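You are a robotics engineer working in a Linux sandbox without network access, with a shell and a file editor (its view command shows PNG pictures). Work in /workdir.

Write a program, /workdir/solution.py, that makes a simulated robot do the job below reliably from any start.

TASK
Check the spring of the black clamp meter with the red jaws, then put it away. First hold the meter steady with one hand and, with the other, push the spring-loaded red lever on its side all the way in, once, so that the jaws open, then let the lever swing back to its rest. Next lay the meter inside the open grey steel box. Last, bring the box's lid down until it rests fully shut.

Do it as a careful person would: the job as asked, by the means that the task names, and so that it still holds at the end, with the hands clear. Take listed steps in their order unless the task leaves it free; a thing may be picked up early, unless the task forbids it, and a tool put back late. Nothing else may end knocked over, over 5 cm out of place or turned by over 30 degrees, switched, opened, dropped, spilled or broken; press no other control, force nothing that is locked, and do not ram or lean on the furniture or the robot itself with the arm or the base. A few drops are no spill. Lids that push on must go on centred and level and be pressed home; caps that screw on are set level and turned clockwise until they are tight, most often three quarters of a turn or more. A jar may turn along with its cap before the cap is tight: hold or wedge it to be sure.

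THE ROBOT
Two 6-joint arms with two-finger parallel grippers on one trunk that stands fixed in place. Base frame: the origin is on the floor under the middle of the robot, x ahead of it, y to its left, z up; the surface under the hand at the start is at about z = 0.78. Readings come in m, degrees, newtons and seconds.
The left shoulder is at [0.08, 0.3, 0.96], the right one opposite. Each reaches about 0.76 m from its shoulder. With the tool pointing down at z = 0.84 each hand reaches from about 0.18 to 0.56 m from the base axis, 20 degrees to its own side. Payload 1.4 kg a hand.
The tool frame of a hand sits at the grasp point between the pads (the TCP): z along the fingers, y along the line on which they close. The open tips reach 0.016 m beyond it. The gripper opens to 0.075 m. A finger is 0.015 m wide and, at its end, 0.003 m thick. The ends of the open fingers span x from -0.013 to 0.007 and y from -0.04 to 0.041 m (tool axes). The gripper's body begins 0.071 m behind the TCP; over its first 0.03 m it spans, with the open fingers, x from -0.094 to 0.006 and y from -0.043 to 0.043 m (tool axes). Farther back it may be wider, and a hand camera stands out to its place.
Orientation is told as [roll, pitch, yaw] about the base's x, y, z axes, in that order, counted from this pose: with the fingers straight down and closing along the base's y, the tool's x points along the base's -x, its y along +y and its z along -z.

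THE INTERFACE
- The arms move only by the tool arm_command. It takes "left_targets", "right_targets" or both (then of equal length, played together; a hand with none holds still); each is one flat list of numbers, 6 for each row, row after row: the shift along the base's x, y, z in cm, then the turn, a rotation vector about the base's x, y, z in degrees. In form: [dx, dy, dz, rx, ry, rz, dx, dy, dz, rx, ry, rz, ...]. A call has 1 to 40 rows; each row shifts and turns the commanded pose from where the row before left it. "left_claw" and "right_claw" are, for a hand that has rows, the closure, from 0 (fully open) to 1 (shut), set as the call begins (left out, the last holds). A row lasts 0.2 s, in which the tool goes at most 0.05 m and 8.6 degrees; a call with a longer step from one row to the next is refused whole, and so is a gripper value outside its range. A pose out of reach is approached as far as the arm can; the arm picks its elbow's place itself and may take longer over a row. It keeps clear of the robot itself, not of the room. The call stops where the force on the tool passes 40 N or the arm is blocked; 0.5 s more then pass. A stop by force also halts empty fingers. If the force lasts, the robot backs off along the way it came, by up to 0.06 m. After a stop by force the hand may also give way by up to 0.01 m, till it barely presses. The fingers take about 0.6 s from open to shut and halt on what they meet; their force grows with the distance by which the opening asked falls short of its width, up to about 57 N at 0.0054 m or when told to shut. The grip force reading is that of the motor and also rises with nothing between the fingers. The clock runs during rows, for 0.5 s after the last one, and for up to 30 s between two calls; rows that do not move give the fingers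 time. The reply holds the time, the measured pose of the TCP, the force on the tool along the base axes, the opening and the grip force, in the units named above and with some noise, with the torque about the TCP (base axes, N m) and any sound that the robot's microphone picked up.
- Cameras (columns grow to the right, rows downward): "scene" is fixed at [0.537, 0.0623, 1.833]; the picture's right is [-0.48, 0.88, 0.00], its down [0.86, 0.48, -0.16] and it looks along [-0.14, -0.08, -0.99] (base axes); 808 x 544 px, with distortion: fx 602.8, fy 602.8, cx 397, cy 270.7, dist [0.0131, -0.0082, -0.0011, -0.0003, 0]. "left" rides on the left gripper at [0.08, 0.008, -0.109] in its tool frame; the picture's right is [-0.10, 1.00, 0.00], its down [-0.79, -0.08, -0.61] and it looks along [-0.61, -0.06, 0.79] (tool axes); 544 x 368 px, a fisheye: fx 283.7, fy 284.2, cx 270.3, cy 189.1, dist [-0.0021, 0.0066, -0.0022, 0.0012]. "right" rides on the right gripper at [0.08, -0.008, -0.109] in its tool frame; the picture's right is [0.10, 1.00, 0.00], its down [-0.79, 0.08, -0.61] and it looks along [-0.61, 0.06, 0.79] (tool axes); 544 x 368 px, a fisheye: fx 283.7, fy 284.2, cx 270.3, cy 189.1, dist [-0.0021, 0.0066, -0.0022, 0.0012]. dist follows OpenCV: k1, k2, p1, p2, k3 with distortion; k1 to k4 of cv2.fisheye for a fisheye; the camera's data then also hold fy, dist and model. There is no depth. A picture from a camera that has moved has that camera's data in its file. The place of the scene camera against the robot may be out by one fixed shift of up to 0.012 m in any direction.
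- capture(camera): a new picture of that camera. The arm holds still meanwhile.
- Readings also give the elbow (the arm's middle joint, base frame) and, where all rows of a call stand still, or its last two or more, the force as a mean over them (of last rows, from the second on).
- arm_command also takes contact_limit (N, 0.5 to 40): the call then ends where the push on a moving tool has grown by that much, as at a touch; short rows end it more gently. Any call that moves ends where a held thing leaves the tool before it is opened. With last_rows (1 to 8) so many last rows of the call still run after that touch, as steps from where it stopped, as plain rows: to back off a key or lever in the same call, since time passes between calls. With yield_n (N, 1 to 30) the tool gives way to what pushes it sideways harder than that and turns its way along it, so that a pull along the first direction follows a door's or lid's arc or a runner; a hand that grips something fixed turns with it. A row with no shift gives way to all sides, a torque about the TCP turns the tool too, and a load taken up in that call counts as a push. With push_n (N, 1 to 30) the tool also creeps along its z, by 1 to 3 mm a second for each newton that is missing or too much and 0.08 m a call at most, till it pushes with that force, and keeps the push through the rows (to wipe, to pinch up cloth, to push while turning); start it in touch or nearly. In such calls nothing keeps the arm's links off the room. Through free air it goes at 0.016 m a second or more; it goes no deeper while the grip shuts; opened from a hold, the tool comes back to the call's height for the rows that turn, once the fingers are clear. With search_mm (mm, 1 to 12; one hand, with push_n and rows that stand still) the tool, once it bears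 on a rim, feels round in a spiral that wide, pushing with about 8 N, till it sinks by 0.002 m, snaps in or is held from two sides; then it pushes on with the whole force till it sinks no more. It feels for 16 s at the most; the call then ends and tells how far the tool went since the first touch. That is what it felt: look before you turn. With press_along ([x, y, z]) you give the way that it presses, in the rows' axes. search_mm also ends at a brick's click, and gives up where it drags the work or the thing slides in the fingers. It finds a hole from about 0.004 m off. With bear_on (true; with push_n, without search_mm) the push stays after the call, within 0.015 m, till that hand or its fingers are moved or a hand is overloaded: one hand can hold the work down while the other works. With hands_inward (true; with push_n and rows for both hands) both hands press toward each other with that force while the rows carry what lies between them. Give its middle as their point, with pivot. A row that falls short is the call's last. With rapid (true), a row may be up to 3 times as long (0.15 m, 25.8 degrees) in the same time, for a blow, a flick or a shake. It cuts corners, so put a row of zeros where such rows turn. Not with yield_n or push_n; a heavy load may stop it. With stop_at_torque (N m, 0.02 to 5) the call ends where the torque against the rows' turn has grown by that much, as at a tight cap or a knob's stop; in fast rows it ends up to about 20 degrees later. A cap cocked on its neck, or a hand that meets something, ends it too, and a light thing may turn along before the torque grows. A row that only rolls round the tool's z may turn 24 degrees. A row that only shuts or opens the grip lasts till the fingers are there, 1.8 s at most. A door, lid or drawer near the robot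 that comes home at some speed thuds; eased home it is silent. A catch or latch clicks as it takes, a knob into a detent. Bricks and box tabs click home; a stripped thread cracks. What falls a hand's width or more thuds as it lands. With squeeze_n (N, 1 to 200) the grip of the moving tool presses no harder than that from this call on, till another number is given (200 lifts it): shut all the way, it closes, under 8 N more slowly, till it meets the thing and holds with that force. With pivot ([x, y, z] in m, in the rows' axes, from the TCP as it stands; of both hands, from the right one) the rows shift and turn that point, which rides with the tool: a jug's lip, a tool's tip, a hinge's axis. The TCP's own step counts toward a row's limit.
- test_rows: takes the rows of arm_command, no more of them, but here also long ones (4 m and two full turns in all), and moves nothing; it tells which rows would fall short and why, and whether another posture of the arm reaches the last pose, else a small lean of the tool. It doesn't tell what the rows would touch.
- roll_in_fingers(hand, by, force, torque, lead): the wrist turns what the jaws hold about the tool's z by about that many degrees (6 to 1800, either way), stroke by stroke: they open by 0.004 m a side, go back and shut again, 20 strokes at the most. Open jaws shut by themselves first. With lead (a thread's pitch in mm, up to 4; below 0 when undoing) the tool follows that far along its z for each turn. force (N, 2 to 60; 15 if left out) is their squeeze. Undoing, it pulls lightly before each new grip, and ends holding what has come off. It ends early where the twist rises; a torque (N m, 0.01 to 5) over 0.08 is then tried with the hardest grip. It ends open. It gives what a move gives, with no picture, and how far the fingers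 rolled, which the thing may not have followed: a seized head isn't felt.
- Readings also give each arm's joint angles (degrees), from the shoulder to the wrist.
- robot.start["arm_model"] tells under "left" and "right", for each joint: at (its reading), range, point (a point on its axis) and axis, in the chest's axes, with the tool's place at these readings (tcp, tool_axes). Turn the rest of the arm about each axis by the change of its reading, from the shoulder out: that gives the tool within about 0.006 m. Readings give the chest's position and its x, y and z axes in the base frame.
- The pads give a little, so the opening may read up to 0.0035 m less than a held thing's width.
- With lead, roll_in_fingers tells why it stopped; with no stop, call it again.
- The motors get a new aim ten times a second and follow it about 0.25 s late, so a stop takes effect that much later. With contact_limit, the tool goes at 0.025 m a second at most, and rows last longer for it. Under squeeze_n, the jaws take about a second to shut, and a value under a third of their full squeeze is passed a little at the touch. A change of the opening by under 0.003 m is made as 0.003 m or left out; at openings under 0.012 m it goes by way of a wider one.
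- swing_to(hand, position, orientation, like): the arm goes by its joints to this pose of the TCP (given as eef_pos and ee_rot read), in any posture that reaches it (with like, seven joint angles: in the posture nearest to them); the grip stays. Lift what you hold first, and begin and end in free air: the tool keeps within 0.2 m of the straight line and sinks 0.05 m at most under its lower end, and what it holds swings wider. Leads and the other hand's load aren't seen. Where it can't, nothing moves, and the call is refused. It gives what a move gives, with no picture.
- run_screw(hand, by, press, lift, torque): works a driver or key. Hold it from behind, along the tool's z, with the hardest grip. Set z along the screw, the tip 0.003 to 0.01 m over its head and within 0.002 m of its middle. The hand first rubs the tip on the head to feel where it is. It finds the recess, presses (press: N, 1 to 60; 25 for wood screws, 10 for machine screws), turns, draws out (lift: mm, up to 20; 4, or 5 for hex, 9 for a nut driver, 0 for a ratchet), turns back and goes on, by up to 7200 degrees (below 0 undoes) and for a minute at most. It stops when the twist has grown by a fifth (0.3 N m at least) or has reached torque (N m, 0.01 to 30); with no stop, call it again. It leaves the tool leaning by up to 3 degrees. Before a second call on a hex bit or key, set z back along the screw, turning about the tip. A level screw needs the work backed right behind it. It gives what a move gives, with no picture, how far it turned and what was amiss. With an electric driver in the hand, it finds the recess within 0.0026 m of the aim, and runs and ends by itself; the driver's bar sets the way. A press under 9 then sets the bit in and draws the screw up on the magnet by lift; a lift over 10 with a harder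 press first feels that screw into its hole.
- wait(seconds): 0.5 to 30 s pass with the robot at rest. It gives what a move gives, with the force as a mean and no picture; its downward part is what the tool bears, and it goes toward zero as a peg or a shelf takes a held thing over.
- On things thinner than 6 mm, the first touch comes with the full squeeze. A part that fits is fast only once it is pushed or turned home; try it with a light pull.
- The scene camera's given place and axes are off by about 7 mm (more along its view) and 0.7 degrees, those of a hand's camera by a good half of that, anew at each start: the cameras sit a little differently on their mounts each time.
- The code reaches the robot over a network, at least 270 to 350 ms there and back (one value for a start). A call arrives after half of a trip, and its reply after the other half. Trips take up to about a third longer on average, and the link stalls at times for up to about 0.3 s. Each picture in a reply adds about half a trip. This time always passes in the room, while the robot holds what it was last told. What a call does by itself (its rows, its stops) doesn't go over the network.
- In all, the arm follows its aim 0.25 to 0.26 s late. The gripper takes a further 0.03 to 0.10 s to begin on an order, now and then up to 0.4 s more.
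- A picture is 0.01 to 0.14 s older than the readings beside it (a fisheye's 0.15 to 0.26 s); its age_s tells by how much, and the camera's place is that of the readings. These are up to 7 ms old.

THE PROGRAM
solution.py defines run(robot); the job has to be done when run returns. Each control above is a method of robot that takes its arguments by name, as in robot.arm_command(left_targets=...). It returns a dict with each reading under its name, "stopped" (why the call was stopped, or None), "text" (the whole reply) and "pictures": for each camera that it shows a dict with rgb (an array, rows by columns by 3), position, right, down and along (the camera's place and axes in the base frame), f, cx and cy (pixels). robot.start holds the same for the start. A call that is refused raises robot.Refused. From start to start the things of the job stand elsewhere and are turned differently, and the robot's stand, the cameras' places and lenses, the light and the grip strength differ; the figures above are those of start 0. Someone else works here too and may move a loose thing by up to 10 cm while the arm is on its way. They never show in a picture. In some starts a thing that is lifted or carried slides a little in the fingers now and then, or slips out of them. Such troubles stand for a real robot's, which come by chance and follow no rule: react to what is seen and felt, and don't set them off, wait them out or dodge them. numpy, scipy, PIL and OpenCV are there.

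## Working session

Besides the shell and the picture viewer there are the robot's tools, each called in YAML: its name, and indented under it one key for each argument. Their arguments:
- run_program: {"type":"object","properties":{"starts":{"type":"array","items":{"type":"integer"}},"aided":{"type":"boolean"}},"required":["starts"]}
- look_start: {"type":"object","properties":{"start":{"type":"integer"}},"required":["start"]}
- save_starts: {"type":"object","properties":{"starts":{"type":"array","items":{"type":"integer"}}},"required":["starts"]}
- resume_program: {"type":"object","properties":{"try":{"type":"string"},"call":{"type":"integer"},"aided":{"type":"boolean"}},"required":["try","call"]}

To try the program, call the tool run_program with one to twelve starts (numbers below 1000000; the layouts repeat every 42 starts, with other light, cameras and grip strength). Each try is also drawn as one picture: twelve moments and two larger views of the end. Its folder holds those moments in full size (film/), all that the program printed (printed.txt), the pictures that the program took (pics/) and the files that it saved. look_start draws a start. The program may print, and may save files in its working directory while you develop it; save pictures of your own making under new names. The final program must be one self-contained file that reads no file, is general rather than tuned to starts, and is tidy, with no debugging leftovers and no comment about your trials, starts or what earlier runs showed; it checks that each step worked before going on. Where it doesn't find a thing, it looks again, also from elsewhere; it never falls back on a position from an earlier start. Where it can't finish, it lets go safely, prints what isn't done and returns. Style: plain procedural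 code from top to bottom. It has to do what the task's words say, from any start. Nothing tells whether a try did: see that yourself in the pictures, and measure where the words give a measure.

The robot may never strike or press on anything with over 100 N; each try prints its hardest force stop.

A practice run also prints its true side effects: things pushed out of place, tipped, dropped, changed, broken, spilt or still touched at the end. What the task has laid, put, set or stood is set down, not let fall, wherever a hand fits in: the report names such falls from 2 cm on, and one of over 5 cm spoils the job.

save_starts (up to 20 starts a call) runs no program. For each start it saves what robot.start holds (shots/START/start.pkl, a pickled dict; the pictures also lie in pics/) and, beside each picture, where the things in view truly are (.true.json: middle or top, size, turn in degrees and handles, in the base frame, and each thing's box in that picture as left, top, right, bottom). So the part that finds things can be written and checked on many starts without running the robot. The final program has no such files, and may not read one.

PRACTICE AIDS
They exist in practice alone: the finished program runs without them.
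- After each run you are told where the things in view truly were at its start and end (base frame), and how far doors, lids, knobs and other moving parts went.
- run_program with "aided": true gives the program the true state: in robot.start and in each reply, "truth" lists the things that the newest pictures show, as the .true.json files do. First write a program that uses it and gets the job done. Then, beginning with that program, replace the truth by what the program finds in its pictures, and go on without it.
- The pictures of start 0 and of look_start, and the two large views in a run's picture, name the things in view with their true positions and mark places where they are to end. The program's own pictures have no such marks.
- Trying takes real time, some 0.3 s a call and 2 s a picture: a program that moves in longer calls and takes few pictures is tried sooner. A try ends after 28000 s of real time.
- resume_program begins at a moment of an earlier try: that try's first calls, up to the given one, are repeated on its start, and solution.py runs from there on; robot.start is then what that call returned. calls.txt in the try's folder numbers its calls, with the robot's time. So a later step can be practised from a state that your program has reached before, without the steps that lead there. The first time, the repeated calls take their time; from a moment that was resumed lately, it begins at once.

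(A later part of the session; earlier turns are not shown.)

```bash
cd /workdir/dev; wc -l parts/*; cat parts/10_geometry* parts/20_arms* parts/30_things*
```

```text
   90 parts/10_geometry.py
  109 parts/20_arms.py
  110 parts/30_things.py
  253 parts/40_vision.py
  140 parts/50_clearance.py
  156 parts/60_meter_plans.py
   84 parts/65_lid_plans.py
  338 parts/70_robot.py
  246 parts/80_task.py
 1526 total
"""Check the clamp meter's spring, lay the meter in the steel box and shut the lid."""
import re

import cv2
import numpy as np
from scipy.spatial.transform import Rotation

# ---------------------------------------------------------------- geometry
# A pose is a 4 x 4 matrix; most functions here also take stacks of poses.

UP = np.array([0.0, 0.0, 1.0])
TABLE = 0.78


def pose(R=np.eye(3), p=(0, 0, 0)):
    R, p = np.asarray(R, float), np.asarray(p, float)
    T = np.zeros(np.broadcast_shapes(R.shape[:-2], p.shape[:-1]) + (4, 4))
    T[..., :3, :3], T[..., :3, 3], T[..., 3, 3] = R, p, 1
    return T


def vector(x, y, z):
    return np.stack(np.broadcast_arrays(x, y, z), -1).astype(float)


def shift(x, y, z):
    return pose(p=vector(x, y, z))


def spin(x, y, z):
    """The turn by a rotation vector in degrees."""
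    v = vector(x, y, z)
    R = Rotation.from_rotvec(v.reshape(-1, 3), degrees=True).as_matrix()
    return pose(R.reshape(v.shape[:-1] + (3, 3)))


def spin_of(T):
    return Rotation.from_matrix(T[..., :3, :3]).as_rotvec(degrees=True)


def inverse(T):
    R = np.swapaxes(T[..., :3, :3], -1, -2)
    return pose(R, -(R @ T[..., :3, 3:])[..., 0])


def place(T, points):
    """Rows of points, carried by the pose."""
    return np.asarray(points, float) @ np.swapaxes(T[..., :3, :3], -1, -2) + T[..., None, :3, 3]


def unit(v):
    return v / (np.linalg.norm(v, axis=-1, keepdims=True) + 1e-12)


def yaw_of(T):
    return np.degrees(np.arctan2(T[1, 0], T[0, 0]))


def tilt_of(T):
    return np.degrees(np.arccos(np.clip(T[2, 2], -1, 1)))


def levelled(T, z):
    return shift(T[0, 3], T[1, 3], z) @ spin(0, 0, yaw_of(T))


def apart(A, B):
    """Distance and angle between two poses."""
    return np.linalg.norm(A[:3, 3] - B[:3, 3]), np.linalg.norm(spin_of(inverse(A) @ B))


def near(A, B, distance, angle):
    return bool(np.all(np.less(apart(A, B), (distance, angle))))


def line(A, B, step=0.02, turn=6.0):
    """Poses on the straight way from A (left out) to B."""
    distance, angle = apart(A, B)
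    n = int(np.ceil(max(distance / step, angle / turn, 1e-6)))
    s = np.arange(1, n + 1)[:, None] / n
    turns = spin(*(s * spin_of(B @ inverse(A))).T)
    return pose(turns[:, :3, :3] @ A[:3, :3], A[:3, 3] + s * (B[:3, 3] - A[:3, 3]))


def grid(*axes):
    return [a.ravel() for a in np.meshgrid(*axes, indexing="ij")]


DOWN = spin(0, 180, 0)

# ---------------------------------------------------------------- the arms

HANDS = ("left", "right")
SIDE = {"left": 1.0, "right": -1.0}
OTHER = {"left": "right", "right": "left"}
UPPER_ARM, FOREARM, FOREARM_BEND = 0.264, 0.2522, 13.76
WRIST, HAND_LENGTH, HAND_OFFSET = 0.074, 0.1663, 0.044
OPEN, TIP = 0.075, 0.016
# The elbow is kept bent: a nearly straight arm reads forces that are not there.
JOINT_LOW = np.array([-120.0, -75, 38, -88, 2, -118])
JOINT_HIGH = np.array([120.0, 118, 170, 88, 178, 118])
JOINT_STIFFNESS = np.array([1.45, 1.3, 1.5, 0.23, 0.26, 0.24])  # N m for each degree
# Places are given as the scene camera sees them. Each arm lies off its readings by a shift that its camera shows.
offsets = {hand: np.zeros(3) for hand in HANDS}


def arm_root(hand):
    return np.array([0.06, 0.3 * SIDE[hand], 0.96]) + offsets[hand]


def arm_plane(hand, azimuth):
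    out = vector(np.cos(azimuth), np.sin(azimuth), 0)
    return arm_root(hand) + 0.02 * out, out, np.cross(UP, out)


def joints_for(hand, T):
    """The six joint angles that put the tool at T; a pose out of reach gives a straight elbow."""
    s, x, z = SIDE[hand], T[..., :3, 0], T[..., :3, 2]
    wrist = T[..., :3, 3] - HAND_LENGTH * z - HAND_OFFSET * x
    azimuth = np.arctan2(wrist[..., 1] - arm_root(hand)[1], wrist[..., 0] - arm_root(hand)[0])
    shoulder, out, left = arm_plane(hand, azimuth)
    swing = np.arcsin(np.clip(np.sum(z * left, -1), -1, 1))
    dip = np.arctan2(np.sum(z * out, -1), z[..., 2]) % (2 * np.pi) - np.pi / 2
    a = np.sum((wrist - shoulder) * out, -1) - WRIST * np.cos(dip)
    b = (wrist - shoulder)[..., 2] + WRIST * np.sin(dip)
    bend = np.arccos(np.clip((a * a + b * b - UPPER_ARM ** 2 - FOREARM ** 2) / (2 * UPPER_ARM * FOREARM), -1, 1))
    lean = np.arctan2(a, b) - np.arctan2(FOREARM * np.sin(bend), UPPER_ARM + FOREARM * np.cos(bend))
    below = -np.sin(dip)[..., None] * out - np.cos(dip)[..., None] * UP
    roll = np.arctan2(np.sum(np.cross(below, x) * z, -1), np.sum(below * x, -1))
    q = np.degrees(np.stack([-s * azimuth, lean, bend, dip - lean - bend, s * swing, -s * roll], -1))
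    return q + [0, 0, FOREARM_BEND, 90 - FOREARM_BEND, 90, 0]


def joint_room(q):
    return np.minimum(q - JOINT_LOW, JOINT_HIGH - q).min(-1)


def arm_at(hand, q):
    """The tool's pose for these joint angles, and balls (x, y, z, radius) that fill the arm."""
    s = SIDE[hand]
    angle = np.radians(q - np.array([0, 0, FOREARM_BEND, 90 - FOREARM_BEND, 90, 0]))[..., None]
    lean, fore, dip = (angle[..., 1:k, :].sum(-2) for k in (2, 3, 4))
    swing, roll = s * angle[..., 4, :], -s * angle[..., 5, :]
    shoulder, out, left = arm_plane(hand, -s * angle[..., 0, 0])
    elbow = shoulder + UPPER_ARM * (np.sin(lean) * out + np.cos(lean) * UP)
    fore_end = elbow + FOREARM * (np.sin(fore) * out + np.cos(fore) * UP)
    ahead, below = np.cos(dip) * out - np.sin(dip) * UP, -np.sin(dip) * out - np.cos(dip) * UP
    wrist = fore_end + WRIST * ahead
    z = np.cos(swing) * ahead + np.sin(swing) * left
    x = np.cos(roll) * below + np.sin(roll) * np.cross(z, below)
    T = pose(np.stack([x, np.cross(z, x), z], -1), wrist + HAND_LENGTH * z + HAND_OFFSET * x)
    centres = [shoulder + k * (elbow - shoulder) for k in np.linspace(0.3, 1, 5)]
    centres += [elbow + k * (fore_end - elbow) for k in np.linspace(0.17, 1, 6)]
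    centres += [wrist - 0.035 * ahead - 0.03 * below, wrist - 0.035 * below, wrist - 0.068 * below]
    centres = np.stack(centres, -2)
    radii = np.broadcast_to([0.045] * 11 + [0.037] * 3, centres.shape[:-1])
    return T, np.concatenate([centres, radii[..., None]], -1)


def strain(hand, T, force, point):
    """By how many degrees the soft joints must aim beyond T, for the hand to press with this force at this point."""
    carried = arm_at(hand, joints_for(hand, T)[..., None, :] + 0.01 * np.eye(7, 6))[0] @ inverse(T)[..., None, :, :]
    points = place(carried, point[..., None, None, :])[..., 0, :]
    levers = (points[..., :6, :] - points[..., 6:, :]) / np.radians(0.01)
    return np.sum(levers * force[..., None, :], -1) / JOINT_STIFFNESS


def finger_balls(gap):
    """Balls that fill the two wedge-shaped fingers, in the tool's frame."""
    balls = []
    for z, back, thick in [(0.0145, -0.007, 0.003), (0.007, -0.014, 0.005), (0, -0.021, 0.006),
                           (-0.009, -0.029, 0.009), (-0.019, -0.038, 0.013), (-0.031, -0.052, 0.018),
                           (-0.044, -0.075, 0.025), (-0.057, -0.096, 0.031)]:
        r = thick / 2
        for x in np.linspace(back + r, 0.007 - r, 2 + int((0.007 - back - thick) / max(thick, 0.012))):
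            balls += [(x, side * (gap / 2 + r), z, r) for side in (-1, 1)]
    return np.array(balls)


PALM_BALLS = np.array([(x, y, -0.077, 0.013) for x in np.linspace(-0.084, -0.004, 5)
                       for y in np.linspace(-0.034, 0.034, 4)]
                      + [(-0.044, 0, z, 0.032) for z in (-0.11, -0.138, -0.166)] + [(-0.08, 0, -0.096, 0.02)])
CAMERA_BALLS = np.array([(x, 0, -0.117, 0.009) for x in np.linspace(-0.005, 0.06, 6)] + [(0.087, 0, -0.117, 0.024)])


def hand_balls(gap):
    return np.vstack([finger_balls(gap), PALM_BALLS, CAMERA_BALLS])


def place_balls(T, balls):
    centres = place(T, balls[:, :3])
    return np.concatenate([centres, np.broadcast_to(balls[:, 3:], centres.shape[:-1] + (1,))], -1)


def body_balls(hand, q, tool_balls):
    T, arm = arm_at(hand, q)
    return np.concatenate([place_balls(T, tool_balls), arm], -2)


# ---------------------------------------------------------------- the things
# A model holds the edges that a camera can see, the blocks that hide them and the hinge of its moving part.
# A row of edges is: point, direction, the normals of the two faces that meet there, radius, colour, moves.

RED, BRIGHT, DARK, STEEL, ANY = range(5)
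NONE = (0, 0, 0)


def edges_along(points, colour, radius=0.0, face=NONE, other_face=NONE, moves=False, step=0.003):
    rows = []
    for a, b in zip(np.array(points[:-1], float), np.array(points[1:], float)):
        n = max(1, round(np.linalg.norm(b - a) / step))
        rows += [np.r_[a + (b - a) * (k + 0.5) / n, unit(b - a), face, other_face, radius, colour, moves]
                 for k in range(n)]
    return np.array(rows)


def edges_of_body(low, high, radius, colour, moves=False, step=0.004):
    """The rounded edges round the top of a block and up its corners. Those at its foot are lost in shadow."""
    (x0, y0, z0), (x1, y1, z1) = np.add(low, radius), np.subtract(high, radius)
    corners, rows = np.array([(x0, y0, z1), (x1, y0, z1), (x1, y1, z1), (x0, y1, z1)]), []
    for a, b in zip(corners, np.roll(corners, -1, 0)):
        along = unit(b - a)
        rows += [edges_along([a, b], colour, radius, np.cross(along, UP), UP, moves, step),
                 edges_along([(a[0], a[1], z0), a], colour, radius, np.cross(along, UP), -along, moves, step)]
    return np.vstack(rows)


def edges_of_rim(low, high, z, colour, other_face=NONE, moves=False, step=0.003, corner=0.0):
    corners = np.array([(low[0], low[1], z), (high[0], low[1], z), (high[0], high[1], z), (low[0], high[1], z)])
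    rows = []
    for a, b in zip(corners, np.roll(corners, -1, 0)):
        along = unit(b - a)
        rows.append(edges_along([a + corner * along, b - corner * along], colour, 0, np.cross(along, UP), other_face,
                                moves, step))
    return np.vstack(rows)


def tube(points, radius, moves):
    end = np.array(points[-1])
    along = unit(end - points[-2])
    across = np.cross(along, UP) * radius * 0.7
    return np.vstack([edges_along(points, RED, radius, moves=moves),
                      edges_along([end - across, end + across], RED, face=along, moves=moves, step=0.002)])


# The meter's frame: origin in its middle, x toward the jaws, the lever on the side of -y.
METER_BODY = (-0.0872, -0.0298, -0.015), (0.0283, 0.0298, 0.015)
METER_DIAL = (-0.0706, -0.0207, 0.0153), (-0.0292, 0.0207, 0.0153)
JAW = np.array([(0.029, 0.0212, 0), (0.0418, 0.0251, 0), (0.0558, 0.0268, 0), (0.0688, 0.0236, 0),
                (0.0773, 0.0168, 0), (0.083, 0.0055, 0)])
LEVER = np.array([(0.0172, -0.0322, 0), (0.0131, -0.0367, 0), (-0.0116, -0.044, 0)])
JAW_RADIUS, LEVER_RADIUS, LEVER_TRAVEL = 0.0057, 0.0042, 24.0
METER_Z = TABLE + 0.015
METER = {
    "edges": np.vstack([edges_of_body(*METER_BODY, 0.007, DARK), edges_of_rim(*METER_DIAL, 0.0153, BRIGHT),
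                        tube(JAW, JAW_RADIUS, False), tube(JAW * [1, -1, 1], JAW_RADIUS, True),
                        tube(LEVER, LEVER_RADIUS, True)]),
    "blocks": [(*METER_BODY, False)],
    "hinge": ((0.0252, -0.0222, 0), (0, 0, -1)),
}

# The box's frame: origin under its middle, x along the hinge, y toward it. The lid is given shut.
# Its outer walls mirror the bench, so the rims are the edges to go by.
BOX_BASE = (-0.124, -0.083, 0), (0.124, 0.083, 0.053)
BOX_LID = (-0.124, -0.083, 0.054), (0.124, 0.083, 0.078)
LID_OPEN = 105.0


def box_edges():
    (x, y, rim), top = np.abs(BOX_LID[0]), BOX_LID[1][2]
    lid_sides = [edges_along([(side * x, -y, rim), (side * x, -y, top)], STEEL, face=(side, 0, 0), moves=True,
                             step=0.006) for side in (-1, 1)]
    lid_sides += [edges_along([(side * x, 0.004 - y, rim), (side * x, y - 0.004, rim)], STEEL, face=(side, 0, 0),
                              moves=True, step=0.006) for side in (-1, 1)]
    lid_front = [edges_along([(0.005 - x, -y, z), (x - 0.005, -y, z)], STEEL, face=(0, -1, 0),
                             other_face=(0, 0, up), moves=True, step=0.006) for z, up in ((rim, -1), (top, 1))]
    return np.vstack([edges_of_rim(*BOX_BASE, BOX_BASE[1][2], STEEL, step=0.006, corner=0.005)] + lid_sides + lid_front)


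BOX = {"edges": box_edges(), "blocks": [(*BOX_BASE, False), (*BOX_LID, True)],
       "hinge": ((0, 0.086, 0.054), (-1, 0, 0))}
# From a hand the box also shows against the room, where it may be the lighter or the darker.
BOX_CLOSE = dict(BOX, edges=np.vstack([
    edges_of_rim(*BOX_BASE, BOX_BASE[1][2], ANY, step=0.005, corner=0.005),
    edges_of_rim(*BOX_LID, BOX_LID[0][2], ANY, -UP, True, 0.005, 0.005),
    edges_of_body(np.subtract(BOX_LID[0], (0, 0, 0.006)), BOX_LID[1], 0.006, ANY, True, 0.005)]))

# A finger's outer edge, inner edge and end as the hand's own camera sees them, counted from its pad.
FINGER_OUTER = np.array([(0.007, 0.0027, 0.0122), (0.007, 0.0046, 0), (0.007, 0.007, -0.013),
                         (0.007, 0.0137, -0.029), (0.007, 0.0204, -0.044)])
FINGER_INNER = np.array([(0.004, 0.0001, 0.015), (-0.007, 0.0003, 0.015), (-0.02, 0.0006, 0), (-0.04, 0.0012, -0.027)])
FINGER_END = np.array([(0.007, 0.0008, 0.0143), (0.007, 0.0023, 0.0143)])


def fingers_model(gap):
    edges = []
    for side in (-1, 1):
        outer, inner, end = ((p + [0, gap / 2, 0]) * [1, side, 1] for p in (FINGER_OUTER, FINGER_INNER, FINGER_END))
        edges += [edges_along(outer, DARK, face=(0, side, 0)), edges_along(inner, DARK, face=(0, -side, 0)),
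                  edges_along(end, DARK, face=UP, step=0.0003)]
    return {"edges": np.vstack(edges), "blocks": [], "hinge": (NONE, UP)}


def hinged(model, angle):
    """The pose of the model's moving part at this angle, in the model's frame."""
    point, axis = model["hinge"]
    return shift(*point) @ spin(*(np.multiply(angle, a) for a in axis)) @ inverse(shift(*point))
```

```bash
cd /workdir/dev; cat parts/70_robot*
```

```text
# ---------------------------------------------------------------- moving
# Each hand keeps how far it is turned off its reading (twist), its commanded pose (aim), how far that is set ahead
# against friction (lead), its joint angles before it began to press (slack), and the poses, in its own frame, of the
# meter in its fingers (load) and of its camera (mount).

link = {"robot": None, "reading": None, "doubt": None, "click": False}
hands = {hand: {"twist": np.zeros(3), "lead": np.zeros(6), "aim": np.eye(4), "slack": None, "load": None, "mount": None,
                "mount_match": 0.0} for hand in HANDS}
# Friction keeps each joint at least this many degrees behind its aim, so the aim is set ahead by as much.
JOINT_LAG = np.array([0.15, 0.55, 0.35, 0.22, 0.22, 0.15])
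PARK = np.array([-55.0, 0, 112, 48, 90, 0])


class Setback(Exception):
    """A step did not work; the hands let go and the job is taken up again from what is seen."""


def reading(hand, name):
    return link["reading"][f"{hand}_{name}"]


def read_tool(hand):
    turn = Rotation.from_euler("xyz", reading(hand, "ee_rot"), degrees=True).as_matrix()
    return pose(turn, reading(hand, "eef_pos") + offsets[hand]) @ DOWN


def tool(hand):
    return read_tool(hand) @ spin(*hands[hand]["twist"])


def aim(hand):
    return shift(*offsets[hand]) @ hands[hand]["aim"]


def reset_aim(hand):
    hands[hand].update(aim=shift(*-offsets[hand]) @ read_tool(hand), lead=np.zeros(6), slack=None)


def bend_of(hand):
    """By how many degrees each joint is behind its aim."""
    return joints_for(hand, aim(hand)) - joints_for(hand, read_tool(hand))


def as_read(hand, T):
    """The reading at which the tool is truly at T. The turn is made good only as far as the joints allow."""
    options = T @ spin(*np.outer(-hands[hand]["twist"], np.linspace(1, 0, 5)))
    room = joint_room(joints_for(hand, options) + [0, 0, 4, 0, 0, 0])
    return options[np.argmax(np.minimum(room, 0))]


def arm_now(hand):
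    return body_balls(hand, np.delete(reading(hand, "joint angles"), 2), hand_balls(reading(hand, "finger_gap")))


def command(rows, **claw):
    """Plays each hand's rows and tells whether all were reached. Raises a Setback if the robot stopped."""
    targets = {f"{hand}_targets": [float(v) for v in np.ravel(rows[hand])] for hand in rows}
    link["reading"] = reply = link["robot"].arm_command(**targets, **claw)
    link["click"] |= "click" in str(reply.get("heard"))
    if reply["stopped"]:
        for hand in HANDS:
            reset_aim(hand)
        raise Setback(f"the robot stopped ({reply['stopped']})")
    short = re.search(r"out of reach.*?row (\d+)", reply["text"])
    for hand, state in ((hand, hands[hand]) for hand in rows):
        for row in rows[hand][:int(short[1]) - 1 if short else None]:
            state["aim"] = pose((spin(*row[3:]) @ state["aim"])[:3, :3], state["aim"][:3, 3] + row[:3] / 100)
    return not short


def rows_along(way):
    return np.c_[100 * np.diff(way[:, :3, 3], axis=0), spin_of(way[1:] @ inverse(way[:-1]))]


def glide(hand, poses, step):
    """Moves the tool through the poses, easing in and out, by at most step in a row."""
    way = [read_tool(hand)]
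    for T in poses:
        way += list(line(way[-1], as_read(hand, T), 0.01, 3))
    effort = np.cumsum([0] + [max(np.divide(apart(A, B), (step, 5.5))) + 1e-9 for A, B in zip(way, way[1:])])
    pace = np.array([1 / 3])
    while pace.sum() < effort[-1]:
        k = np.arange(len(pace) + 1) + 1
        pace = np.minimum(np.minimum(k, k[::-1]) / 3, 1)
    marks = np.cumsum(np.r_[0, pace]) * effort[-1] / pace.sum()
    q = np.stack([np.interp(marks, effort, joint) for joint in joints_for(hand, np.array(way)).T], 1)
    lead = [hands[hand]["lead"]]
    for change in np.diff(q, axis=0):
        lead.append(np.clip(lead[-1] + 3 * change, -JOINT_LAG, JOINT_LAG))
    aims = np.clip(q + lead - lead[0] + bend_of(hand), JOINT_LOW - [0, 0, 10, 0, 0, 0], JOINT_HIGH)
    hands[hand]["lead"], rows = lead[-1], rows_along(np.array([aim(hand), *arm_at(hand, aims[1:])[0]]))
    for first in range(0, len(rows), 40):
        if not command({hand: rows[first:first + 40]}):
            reset_aim(hand)
            raise Setback(f"the {hand} hand cannot reach that far")


def try_glide(hand, poses, step):
    try:
        glide(hand, poses, step)
    except Setback as trouble:
        print("Note:", trouble)
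        return False
    return True


def move(hand, T, within=0.003):
    """Moves the tool straight to T and takes up the lag of the soft joints."""
    for _ in range(3):
        if not near(read_tool(hand), as_read(hand, T), within, 500 * within):
            glide(hand, [T], 0.012)


def brace(hand):
    """Notes and gives the joint angles at which the hand presses on nothing, before it begins to."""
    hands[hand]["slack"] = joints_for(hand, aim(hand))
    return hands[hand]["slack"]


def press(*stages):
    """Takes the aims of braced hands through the stages in one call. A stage gives each hand's joint angles."""
    braced = [hand for hand in stages[0] if hands[hand]["slack"] is not None]
    if braced:
        q = [np.array([joints_for(hand, aim(hand)) for hand in braced])]
        for stage in stages:
            goal = np.clip([stage[hand] for hand in braced], JOINT_LOW, JOINT_HIGH)
            q += list(np.linspace(q[-1], goal, 2 + min(int(abs(goal - q[-1]).max() / 1.5), 14))[1:])
        command({hand: rows_along(arm_at(hand, way)[0]) for hand, way in zip(braced, np.swapaxes(q, 0, 1))})


def ease(hand):
    press({hand: hands[hand]["slack"]})
    hands[hand]["slack"] = None


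def moving_balls(hand):
    balls, load = hand_balls(reading(hand, "finger_gap")), hands[hand]["load"]
    return balls if load is None else np.vstack([balls, place_balls(load, METER_BALLS)])


def travel(hand, T, within=0.004):
    """Moves the tool to T round all that is in the way."""
    empty = hands[hand]["load"] is None
    way = route(hand, tool(hand), T, moving_balls(hand), obstacles(empty), arm_now(OTHER[hand])[::2], not empty)
    if way is None:
        raise Setback(f"the {hand} hand has no free way")
    glide(hand, way, 0.03 if empty else 0.022)
    move(hand, T, within)


def set_fingers(hand, closure):
    if abs(reading(hand, "finger_gap") - OPEN * (1 - closure)) > 0.002:
        command({hand: np.zeros((1, 6))}, **{f"{hand}_claw": closure})


def park(hand):
    """Takes the empty hand away from the things and out of the scene camera's way."""
    T = arm_at(hand, PARK)[0]
    if not near(tool(hand), T, 0.06, 20):
        if min(clearance(arm_now(hand), obstacles(True)), lowest(arm_now(hand)) - TABLE - 0.02) < 0.035:
            out = way_out(hand, tool(hand), moving_balls(hand), obstacles(True), arm_now(OTHER[hand])[::2])
            try_glide(hand, [out], 0.015)
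        travel(hand, T, within=0.04)
    set_fingers(hand, 0)


# ---------------------------------------------------------------- looking

MODELS = {"meter": (METER, METER), "box": (BOX, BOX_CLOSE)}


def given_camera(picture):
    axes = np.array([picture["right"], picture["down"], picture["along"]]).T
    return pose(Rotation.from_matrix(axes).as_matrix(), picture["position"])


def find_mount(hand, picture):
    """Works out from the outline of the open fingers where the hand's camera truly sits."""
    if hands[hand]["mount_match"] < 0.9 and reading(hand, "finger_gap") > 0.07:
        view = make_view(picture, shift(*offsets[hand]) @ given_camera(picture), np.zeros((0, 4)))
        found = locate(view, fingers_model(reading(hand, "finger_gap")), read_tool(hand), 0,
                       (0.003, 0.003, 0.006, 0.2, 0.2, 0.2, 0.1), view["camera"], span=8)
        if found["match"] >= hands[hand]["mount_match"]:
            hands[hand].update(mount=inverse(found["pose"]) @ view["camera"], mount_match=found["match"])


def look(camera, past_load=False):
    """A new view from that camera. With past_load, the meter in its fingers counts as part of the robot."""
    picture = link["robot"].capture(camera=camera)["pictures"][camera]
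    balls = [arm_now(hand) + [0, 0, 0, 0.012 if camera == "scene" else 0.003] for hand in HANDS if hand != camera]
    if camera == "scene":
        return make_view(picture, given_camera(picture), np.vstack(balls))
    find_mount(camera, picture)
    own = [finger_balls(reading(camera, "finger_gap")), PALM_BALLS]
    if past_load and hands[camera]["load"] is not None:
        own.append(place_balls(hands[camera]["load"], METER_BALLS + [0, 0, 0, 0.004]))
    balls.append(place_balls(tool(camera), np.vstack(own) + [0, 0, 0, 0.002]))
    return make_view(picture, tool(camera) @ hands[camera]["mount"], np.vstack(balls))


def best_of(fits):
    return max(fits, key=lambda found: found["score"])


def in_box(T):
    return bool(np.all(abs((inverse(world["box"]) @ T)[:2, 3]) < BOX_BASE[1][:2]))


def resting(name, T):
    """The pose put level at the height at which the thing rests there."""
    if name == "box":
        return levelled(T, TABLE)
    return levelled(T, METER_Z + 0.004 * (world["box"] is not None and in_box(T)))


def survey(names, camera="scene"):
    """Looks over the bench. Gives the names of the things that were not seen; they stay where they were last seen."""
    def fit_at(T, angle):
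        tilt = 1 if camera == "scene" else 4
        return locate(view, MODELS[name][camera != "scene"], resting(name, T), angle,
                      (0.01, 0.01, 0.004 * tilt, tilt, tilt, 5, 0.1), span=8)

    view, missing = look(camera), []
    middle, half = shift(0.48, 0, METER_Z), (0.24, 0.46)
    if camera == "scene":
        world["edge"] = bench_edge(view)
    for name in names:
        angles = (0, LID_OPEN) if name == "box" and world["lid moved"] else (LID_OPEN * (name == "box"),)
        fits = [fit_at(world[name], angle) for angle in angles if world[name] is not None]
        if not fits or best_of(fits)["match"] < 0.7:
            if name == "box":
                fits += [fit_at(T, LID_OPEN) for T in search_box(view, middle, half, LID_OPEN)]
            else:
                fits += [fit_at(T, 0) for T in search_meter(view, middle, half, range(0, 360, 8))]
        found = best_of(each for each in fits if not world["lid moved"] or each["angle"] < 45 or each["moving"] > 25)
        if found["match"] > 0.55 and found["points"] > 80:
            world[name] = resting(name, found["pose"])
            if name == "box":
                world["lid"] = found["angle"]
        else:
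            missing.append(name)
    return missing


def find(name):
    """Looks for the thing with the scene camera and, failing that, with the hands' cameras from above the bench."""
    if not survey([name]):
        return
    spots = [(world["edge"] + 0.15, y, TABLE) for y in (-0.25, 0.25, 0)]
    blocks = obstacles(True) + [(shift(0, 0, TABLE), (world["edge"], -1, 0), (1, 1, 0.25 * (world["box"] is None)))]
    for point in ([] if world[name] is None else [world[name][:3, 3]]) + spots:
        hand = "left" if point[1] > 0 else "right"
        T = vantage(hand, hands[hand]["mount"], point, PARK, blocks)
        if T is not None:
            travel(hand, T, within=0.03)
            missing = survey([name], hand)
            park(hand)
            if not missing:
                return
    raise Setback(f"the {name} is not to be seen")


def hand_error(hand, name, seen):
    """The offset and the twist of the hand that make the thing, which its camera sees so, lie where it is known to."""
    true_tool = world[name] @ inverse(seen) @ tool(hand)
    return offsets[hand] + (true_tool - tool(hand))[:3, 3], spin_of(inverse(read_tool(hand)) @ true_tool)


def adopt(hand, offset, twist):
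    offsets[hand], hands[hand]["twist"] = offset, twist
    if not hands[OTHER[hand]]["twist"].any():
        offsets[OTHER[hand]] = offset * [1, 1, 0]


def spot(hand, name, held=False):
    """Looks at a resting thing with the hand's camera, to learn exactly how the hand stands to it.

    A large surprise means that either the thing was moved or the hand is far off; the next survey tells which.
    """
    def fit_at(T):
        return locate(view, MODELS[name][1], T, world["lid"] * (name == "box"), (0.008, 0.008, 0.006, 3, 3, 4, 0.1),
                      shift(*tool(hand)[:3, 3]), span=12)

    view = look(hand, past_load=True)
    found = fit_at(world[name])
    if found["match"] < 0.7 and name == "meter" and not held:
        found = best_of([found, *map(fit_at, search_meter(view, world[name], (0.06, 0.06), range(0, 360, 8)))])
    if found["match"] < {"meter": 0.5, "box": 0.4}[name] or found["points"] < 40:
        raise Setback(f"the {hand} hand does not see the {name}")
    offset, twist = hand_error(hand, name, found["pose"])
    if np.linalg.norm(offset) > 0.06 or np.linalg.norm(twist) > 11:
        raise Setback(f"the {name} is not where it was")
    if np.linalg.norm((offset - offsets[hand])[:2]) > 0.022 and not held:
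        link["doubt"] = name, world[name], (hand, offset, twist)
        raise Setback(f"the {name} is not where it was expected")
    adopt(hand, offset, twist)


def settle_doubt():
    if link["doubt"]:
        name, before, error = link["doubt"]
        if near(world[name], before, 0.006, 3):
            adopt(*error)
    link["doubt"] = None


def gripping(hand):
    return abs(reading(hand, "finger_gap") - HELD_GAP) < 0.006 and reading(hand, "grasp_force") > 8


def check_load(hand):
    """Measures how the meter lies in the fingers."""
    if not gripping(hand):
        raise Setback("the meter is not between the fingers")
    found = locate(look(hand), METER, tool(hand) @ hands[hand]["load"], 0, (0.008, 0.002, 0.006, 4, 8, 2, 0.1),
                   tool(hand), span=12)
    if found["match"] > 0.5:
        hands[hand]["load"] = inverse(tool(hand)) @ found["pose"]


def lever_angle(holder):
    """How far the lever and the jaw on it stand from their rest, by the camera that shows them best; else nan."""
    fits, held = [], tool(holder) @ hands[holder]["load"]
    for camera, T in ((OTHER[holder], world["meter"]), (holder, held), ("scene", held)):
        view = look(camera)
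        fits.append(best_of(locate(view, METER, T, angle, (0.004, 0.004, 0.003, 1.5, 1.5, 2, 5), span=8)
                            for angle in (0, 12, 24)))
    found = max(fits, key=lambda found: found["moving"] * found["match"])
    return found["angle"] if found["moving"] > 8 and found["match"] > 0.45 else np.nan


def lid_angle(hand):
    """How far the lid that was let down still stands open, as the hand beside it sees it."""
    view = look(hand)
    return best_of(locate(view, BOX_CLOSE, world["box"], angle, (0.005, 0.005, 0.005, 2, 2, 2, 3),
                          shift(*tool(hand)[:3, 3]), span=12) for angle in (0, 8, 16))["angle"]
```

```bash
cd /workdir/dev; cat parts/80_task*
```

```text
# ---------------------------------------------------------------- the job

JOB = {"checked": "pushing the lever all the way in", "sprang back": "seeing the lever swing back",
       "laid": "laying the meter in the box", "shut": "shutting the lid"}
done = dict.fromkeys(JOB, False)


def take(hand, grip):
    """Shuts the hand's fingers on the meter where it lies."""
    T = world["meter"] @ grip
    travel(hand, shift(0, 0, OVER_BOX if in_box(T) else HOVER) @ T, within=0.01)
    for _ in range(2):
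        spot(hand, "meter")
        move(hand, shift(0, 0, 0.034) @ T)
    glide(hand, [T], 0.006)
    spot(hand, "meter")
    if not near(tool(hand), T, 0.012, 10):
        raise Setback("the fingers did not get round the meter")
    move(hand, T)
    set_fingers(hand, 1)
    hands[hand]["load"] = inverse(tool(hand)) @ world["meter"]
    check_load(hand)


def release(hand, up):
    if gripping(hand):
        world["meter"] = resting("meter", tool(hand) @ hands[hand]["load"])
    hands[hand]["load"] = None
    set_fingers(hand, 0)
    try_glide(hand, [shift(0, 0, up) @ tool(hand)], 0.012)


def watch_spring(holder):
    if done["checked"] and not done["sprang back"]:
        done["sprang back"] = lever_angle(holder) < 6


def push_lever(holder, push, down):
    """Drives the other hand's shut fingers against the lever until it gives no more, then back. Gives the angles seen.

    The soft arm bends under the load: each step sets the hand right again, and the bend tells how hard it pushes.
    The holder pushes back as hard. An arm that is left bent too far counts as blocked, so the higher forces are given
    only within a call; between them a lesser one keeps the lever in while it is looked at.
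    """
    def measure():
        """How far the hand is short of the push, its force, and the part of its bend that comes of friction."""
        newtons = levers @ bend_of(pusher) / give
        return (push - inverse(meter) @ tool(pusher))[1, 3], newtons, bend_of(pusher) - per_newton * newtons

    def pushing(ahead, newtons):
        T = as_read(pusher, meter @ shift(0.45 * np.clip(ahead, 0, 0.02), -ahead, 0) @ push)
        return {pusher: joints_for(pusher, T) + friction + per_newton * newtons,
                holder: down + back * max(newtons - 2, 0)}

    pusher, meter, step, stuck, angles = OTHER[holder], world["meter"], 0.005, 0, []
    way, point = meter[:3, 1], place(meter, [(-0.002, -0.034, 0)])[0]
    per_newton, back = strain(pusher, meter @ push, way, point), strain(holder, tool(holder), -way, point)
    levers = np.radians(per_newton) * JOINT_STIFFNESS
    give, clear = levers @ per_newton, brace(pusher)
    short, force, friction = measure()
    try:
        for _ in range(30):
            press(pushing(short - step * (1 - stuck), force + stuck * step / give))
            before, (short, force, friction) = short, measure()
            stuck = np.clip(1 - (before - short) / step, 0, 1)
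            if force > FIRST_FORCE or apart(aim(pusher), read_tool(pusher))[0] > FIRST_BEND or short < -0.02:
                break
        for most in PUSH_FORCES:
            press(*[pushing(min(short, 0) - 0.012, most)] * 4, pushing(min(short, 0), force))
            short, _, friction = measure()
            angles.append(lever_angle(holder))
            if short < -0.02 or any(angle > NEARLY_IN for angle in angles[:-1]):
                break
        press(pushing(short, 0), {pusher: clear, holder: down})
    except Setback as trouble:
        print("Note:", trouble)
    hands[pusher]["slack"] = None
    return angles


def check_spring(holder, grip, push):
    """One hand holds the meter down on the bench; the other pushes the lever in once and lets it come back."""
    pusher = OTHER[holder]
    take(holder, grip)
    down = brace(holder) + strain(holder, tool(holder), -HOLD_FORCE * UP, tool(holder)[:3, 3])
    press({holder: down})
    travel(pusher, world["meter"] @ PUSH_HOVER @ push, within=0.01)
    spot(pusher, "meter", held=True)
    set_fingers(pusher, 1)
    for up in (0.016, 0, 0):
        move(pusher, world["meter"] @ shift(0, 0, up) @ PUSH_START @ push)
        spot(pusher, "meter", held=True)
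    if not gripping(holder):
        raise Setback("the meter is not between the fingers")
    done["checked"] = not all(angle < NEARLY_IN - 2 for angle in push_lever(holder, push, down))
    move(pusher, world["meter"] @ PUSH_START @ push, within=0.006)
    watch_spring(holder)
    move(pusher, world["meter"] @ PUSH_HOVER @ push, within=0.01)
    park(pusher)
    ease(holder)
    release(holder, HOVER)
    if not done["checked"]:
        raise Setback("the lever did not go in")


def lay(hand, grip, target):
    """Brings the held meter over the target, sets it down there and lets go."""
    def tool_at(up):
        """The tool's pose with the meter so far over its target, as level as the arm can hold it there."""
        load = hands[hand]["load"]
        options = np.array([target @ grip, *line(target @ grip, target @ inverse(load), 1, 3)])
        askew = np.linalg.norm(spin_of(inverse(target) @ options @ load), axis=1)
        T = options[np.argmin(np.minimum(reach_cost(hand, options, hand_balls(OPEN), open_box_blocks()), 50)
                              + (askew / 6) ** 2)]
        rise = lowest(place_balls(target, METER_BALLS)) - lowest(place_balls(T @ load, METER_BALLS))
        return shift(*(target - T @ load)[:2, 3], rise + up) @ T

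    boxed = in_box(target)
    high = OVER_BOX if boxed else OVER_BENCH
    travel(hand, tool_at(high))
    check_load(hand)
    for _ in range(2 * boxed):
        spot(hand, "box")
        move(hand, tool_at(high))
    glide(hand, [tool_at(0.012)], 0.008)
    if (tool(hand) - tool_at(0.012))[2, 3] < 0.012:
        move(hand, tool_at(0.012), within=0.005)
        glide(hand, [tool_at(-0.008)], 0.004)
    if (tool(hand) - tool_at(0))[2, 3] > 0.01:
        try_glide(hand, [tool_at(high)], 0.012)
        raise Setback("the meter met something on its way down")
    if not gripping(hand):
        raise Setback("the meter is not between the fingers")
    release(hand, OVER_BOX if boxed else HOVER)
    done["laid"] = boxed


def carry(hand, grip, roll, target):
    """Takes the meter to the target; if it cannot be laid there, it is put back."""
    home, approach = world["meter"], leaning(grip, roll)
    take(hand, approach)
    watch_spring(hand)
    done["laid"] = False
    move(hand, shift(0, 0, OVER_BOX if in_box(home) else OVER_BENCH) @ tool(hand), within=0.008)
    check_load(hand)
    try:
        lay(hand, grip, target)
    except Setback:
        if gripping(hand):
            lay(hand, approach, home)
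        raise


def shut_lid(hand, way):
    """Takes the lid's edge between the open fingers, tips it forward, lets it down and draws the fingers out."""
    way = world["box"] @ way
    travel(hand, way[0] @ shift(0, 0, -0.015), within=0.01)
    for _ in range(2):
        spot(hand, "box")
        move(hand, way[0])
    glide(hand, [way[1]], 0.006)
    if not near(tool(hand), way[1], 0.02, 12):
        try_glide(hand, [way[0]], 0.01)
        raise Setback("the fingers did not get round the lid")
    world["lid moved"], link["click"] = True, False
    if not try_glide(hand, way[2:-1], 0.012):
        for T in way[1 + np.argmin([apart(tool(hand), T)[0] for T in way[:-1]]):-1]:
            try_glide(hand, [T], 0.012)
    for share in (1, 0.5):
        try_glide(hand, [shift(*share * (way[-1] - way[-2])[:3, 3]) @ tool(hand)], 0.004)
        angle = lid_angle(hand)
        if link["click"] or angle < 4:
            break
    if link["click"]:
        world["lid"] = 0
    elif angle > 4:
        raise Setback("the lid is not shut")


def stand_back():
    """Sets down what is held, lets go and takes both hands away."""
    for hand in sorted(HANDS, key=lambda hand: hands[hand]["load"] is not None):
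        try:
            ease(hand)
            if hands[hand]["load"] is not None:
                if gripping(hand):
                    height = lowest(place_balls(tool(hand), moving_balls(hand))) - TABLE
                    try_glide(hand, [shift(0, 0, -height - 0.005) @ tool(hand)], 0.005)
                release(hand, 0.04)
            park(hand)
        except (Setback, link["robot"].Refused) as trouble:
            print("Note:", trouble)


def attempt(thing, ways, action, *arguments):
    """Runs the action. If it fails, its ways, each given as (kind, hand, number), are noted as mishaps."""
    at = world[thing]
    try:
        action(*arguments)
    except (Setback, link["robot"].Refused):
        mishaps.extend((at, *way) for way in ways)
        raise


def next_move():
    """Looks at the bench and does the next part of the job."""
    find("box")
    if world["lid moved"] and world["lid"] < 45:
        done["shut"] = True
        return
    find("meter")
    settle_doubt()
    step = None if done["laid"] and in_box(world["meter"]) else next_step(done["checked"])
    if step and step[0] == "check":
        _, hand, grip, push = step
        attempt("meter", [("grip", hand, grip), ("push", hand, push)], check_spring, hand, GRIPS[grip], PUSHES[push])
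    elif step:
        _, hand, grip, roll, target = step
        attempt("meter", [("grip", hand, grip)], carry, hand, GRIPS[grip], roll, target)
    elif done["checked"] and in_box(world["meter"]):
        plan = plan_lid()
        if plan is None:
            raise Setback("neither hand can reach the lid")
        hand, number, way = plan
        attempt("box", [("lid", hand, number)], shut_lid, hand, way)
    else:
        raise Setback("neither hand can take the meter")


def run(robot):
    link.update(robot=robot, reading=robot.start)
    for hand in HANDS:
        reset_aim(hand)
        find_mount(hand, robot.start["pictures"][hand])
    survey(["box", "meter"])
    stand_back()
    for _ in range(20):
        try:
            next_move()
        except (Setback, robot.Refused) as trouble:
            print("Setback:", trouble)
        stand_back()
        if done["shut"]:
            break
    left = [JOB[part] for part in JOB if not done[part]]
    print("Not done: " + "; ".join(left) if left else "Done: the spring is checked and the meter is shut in the box.")
```

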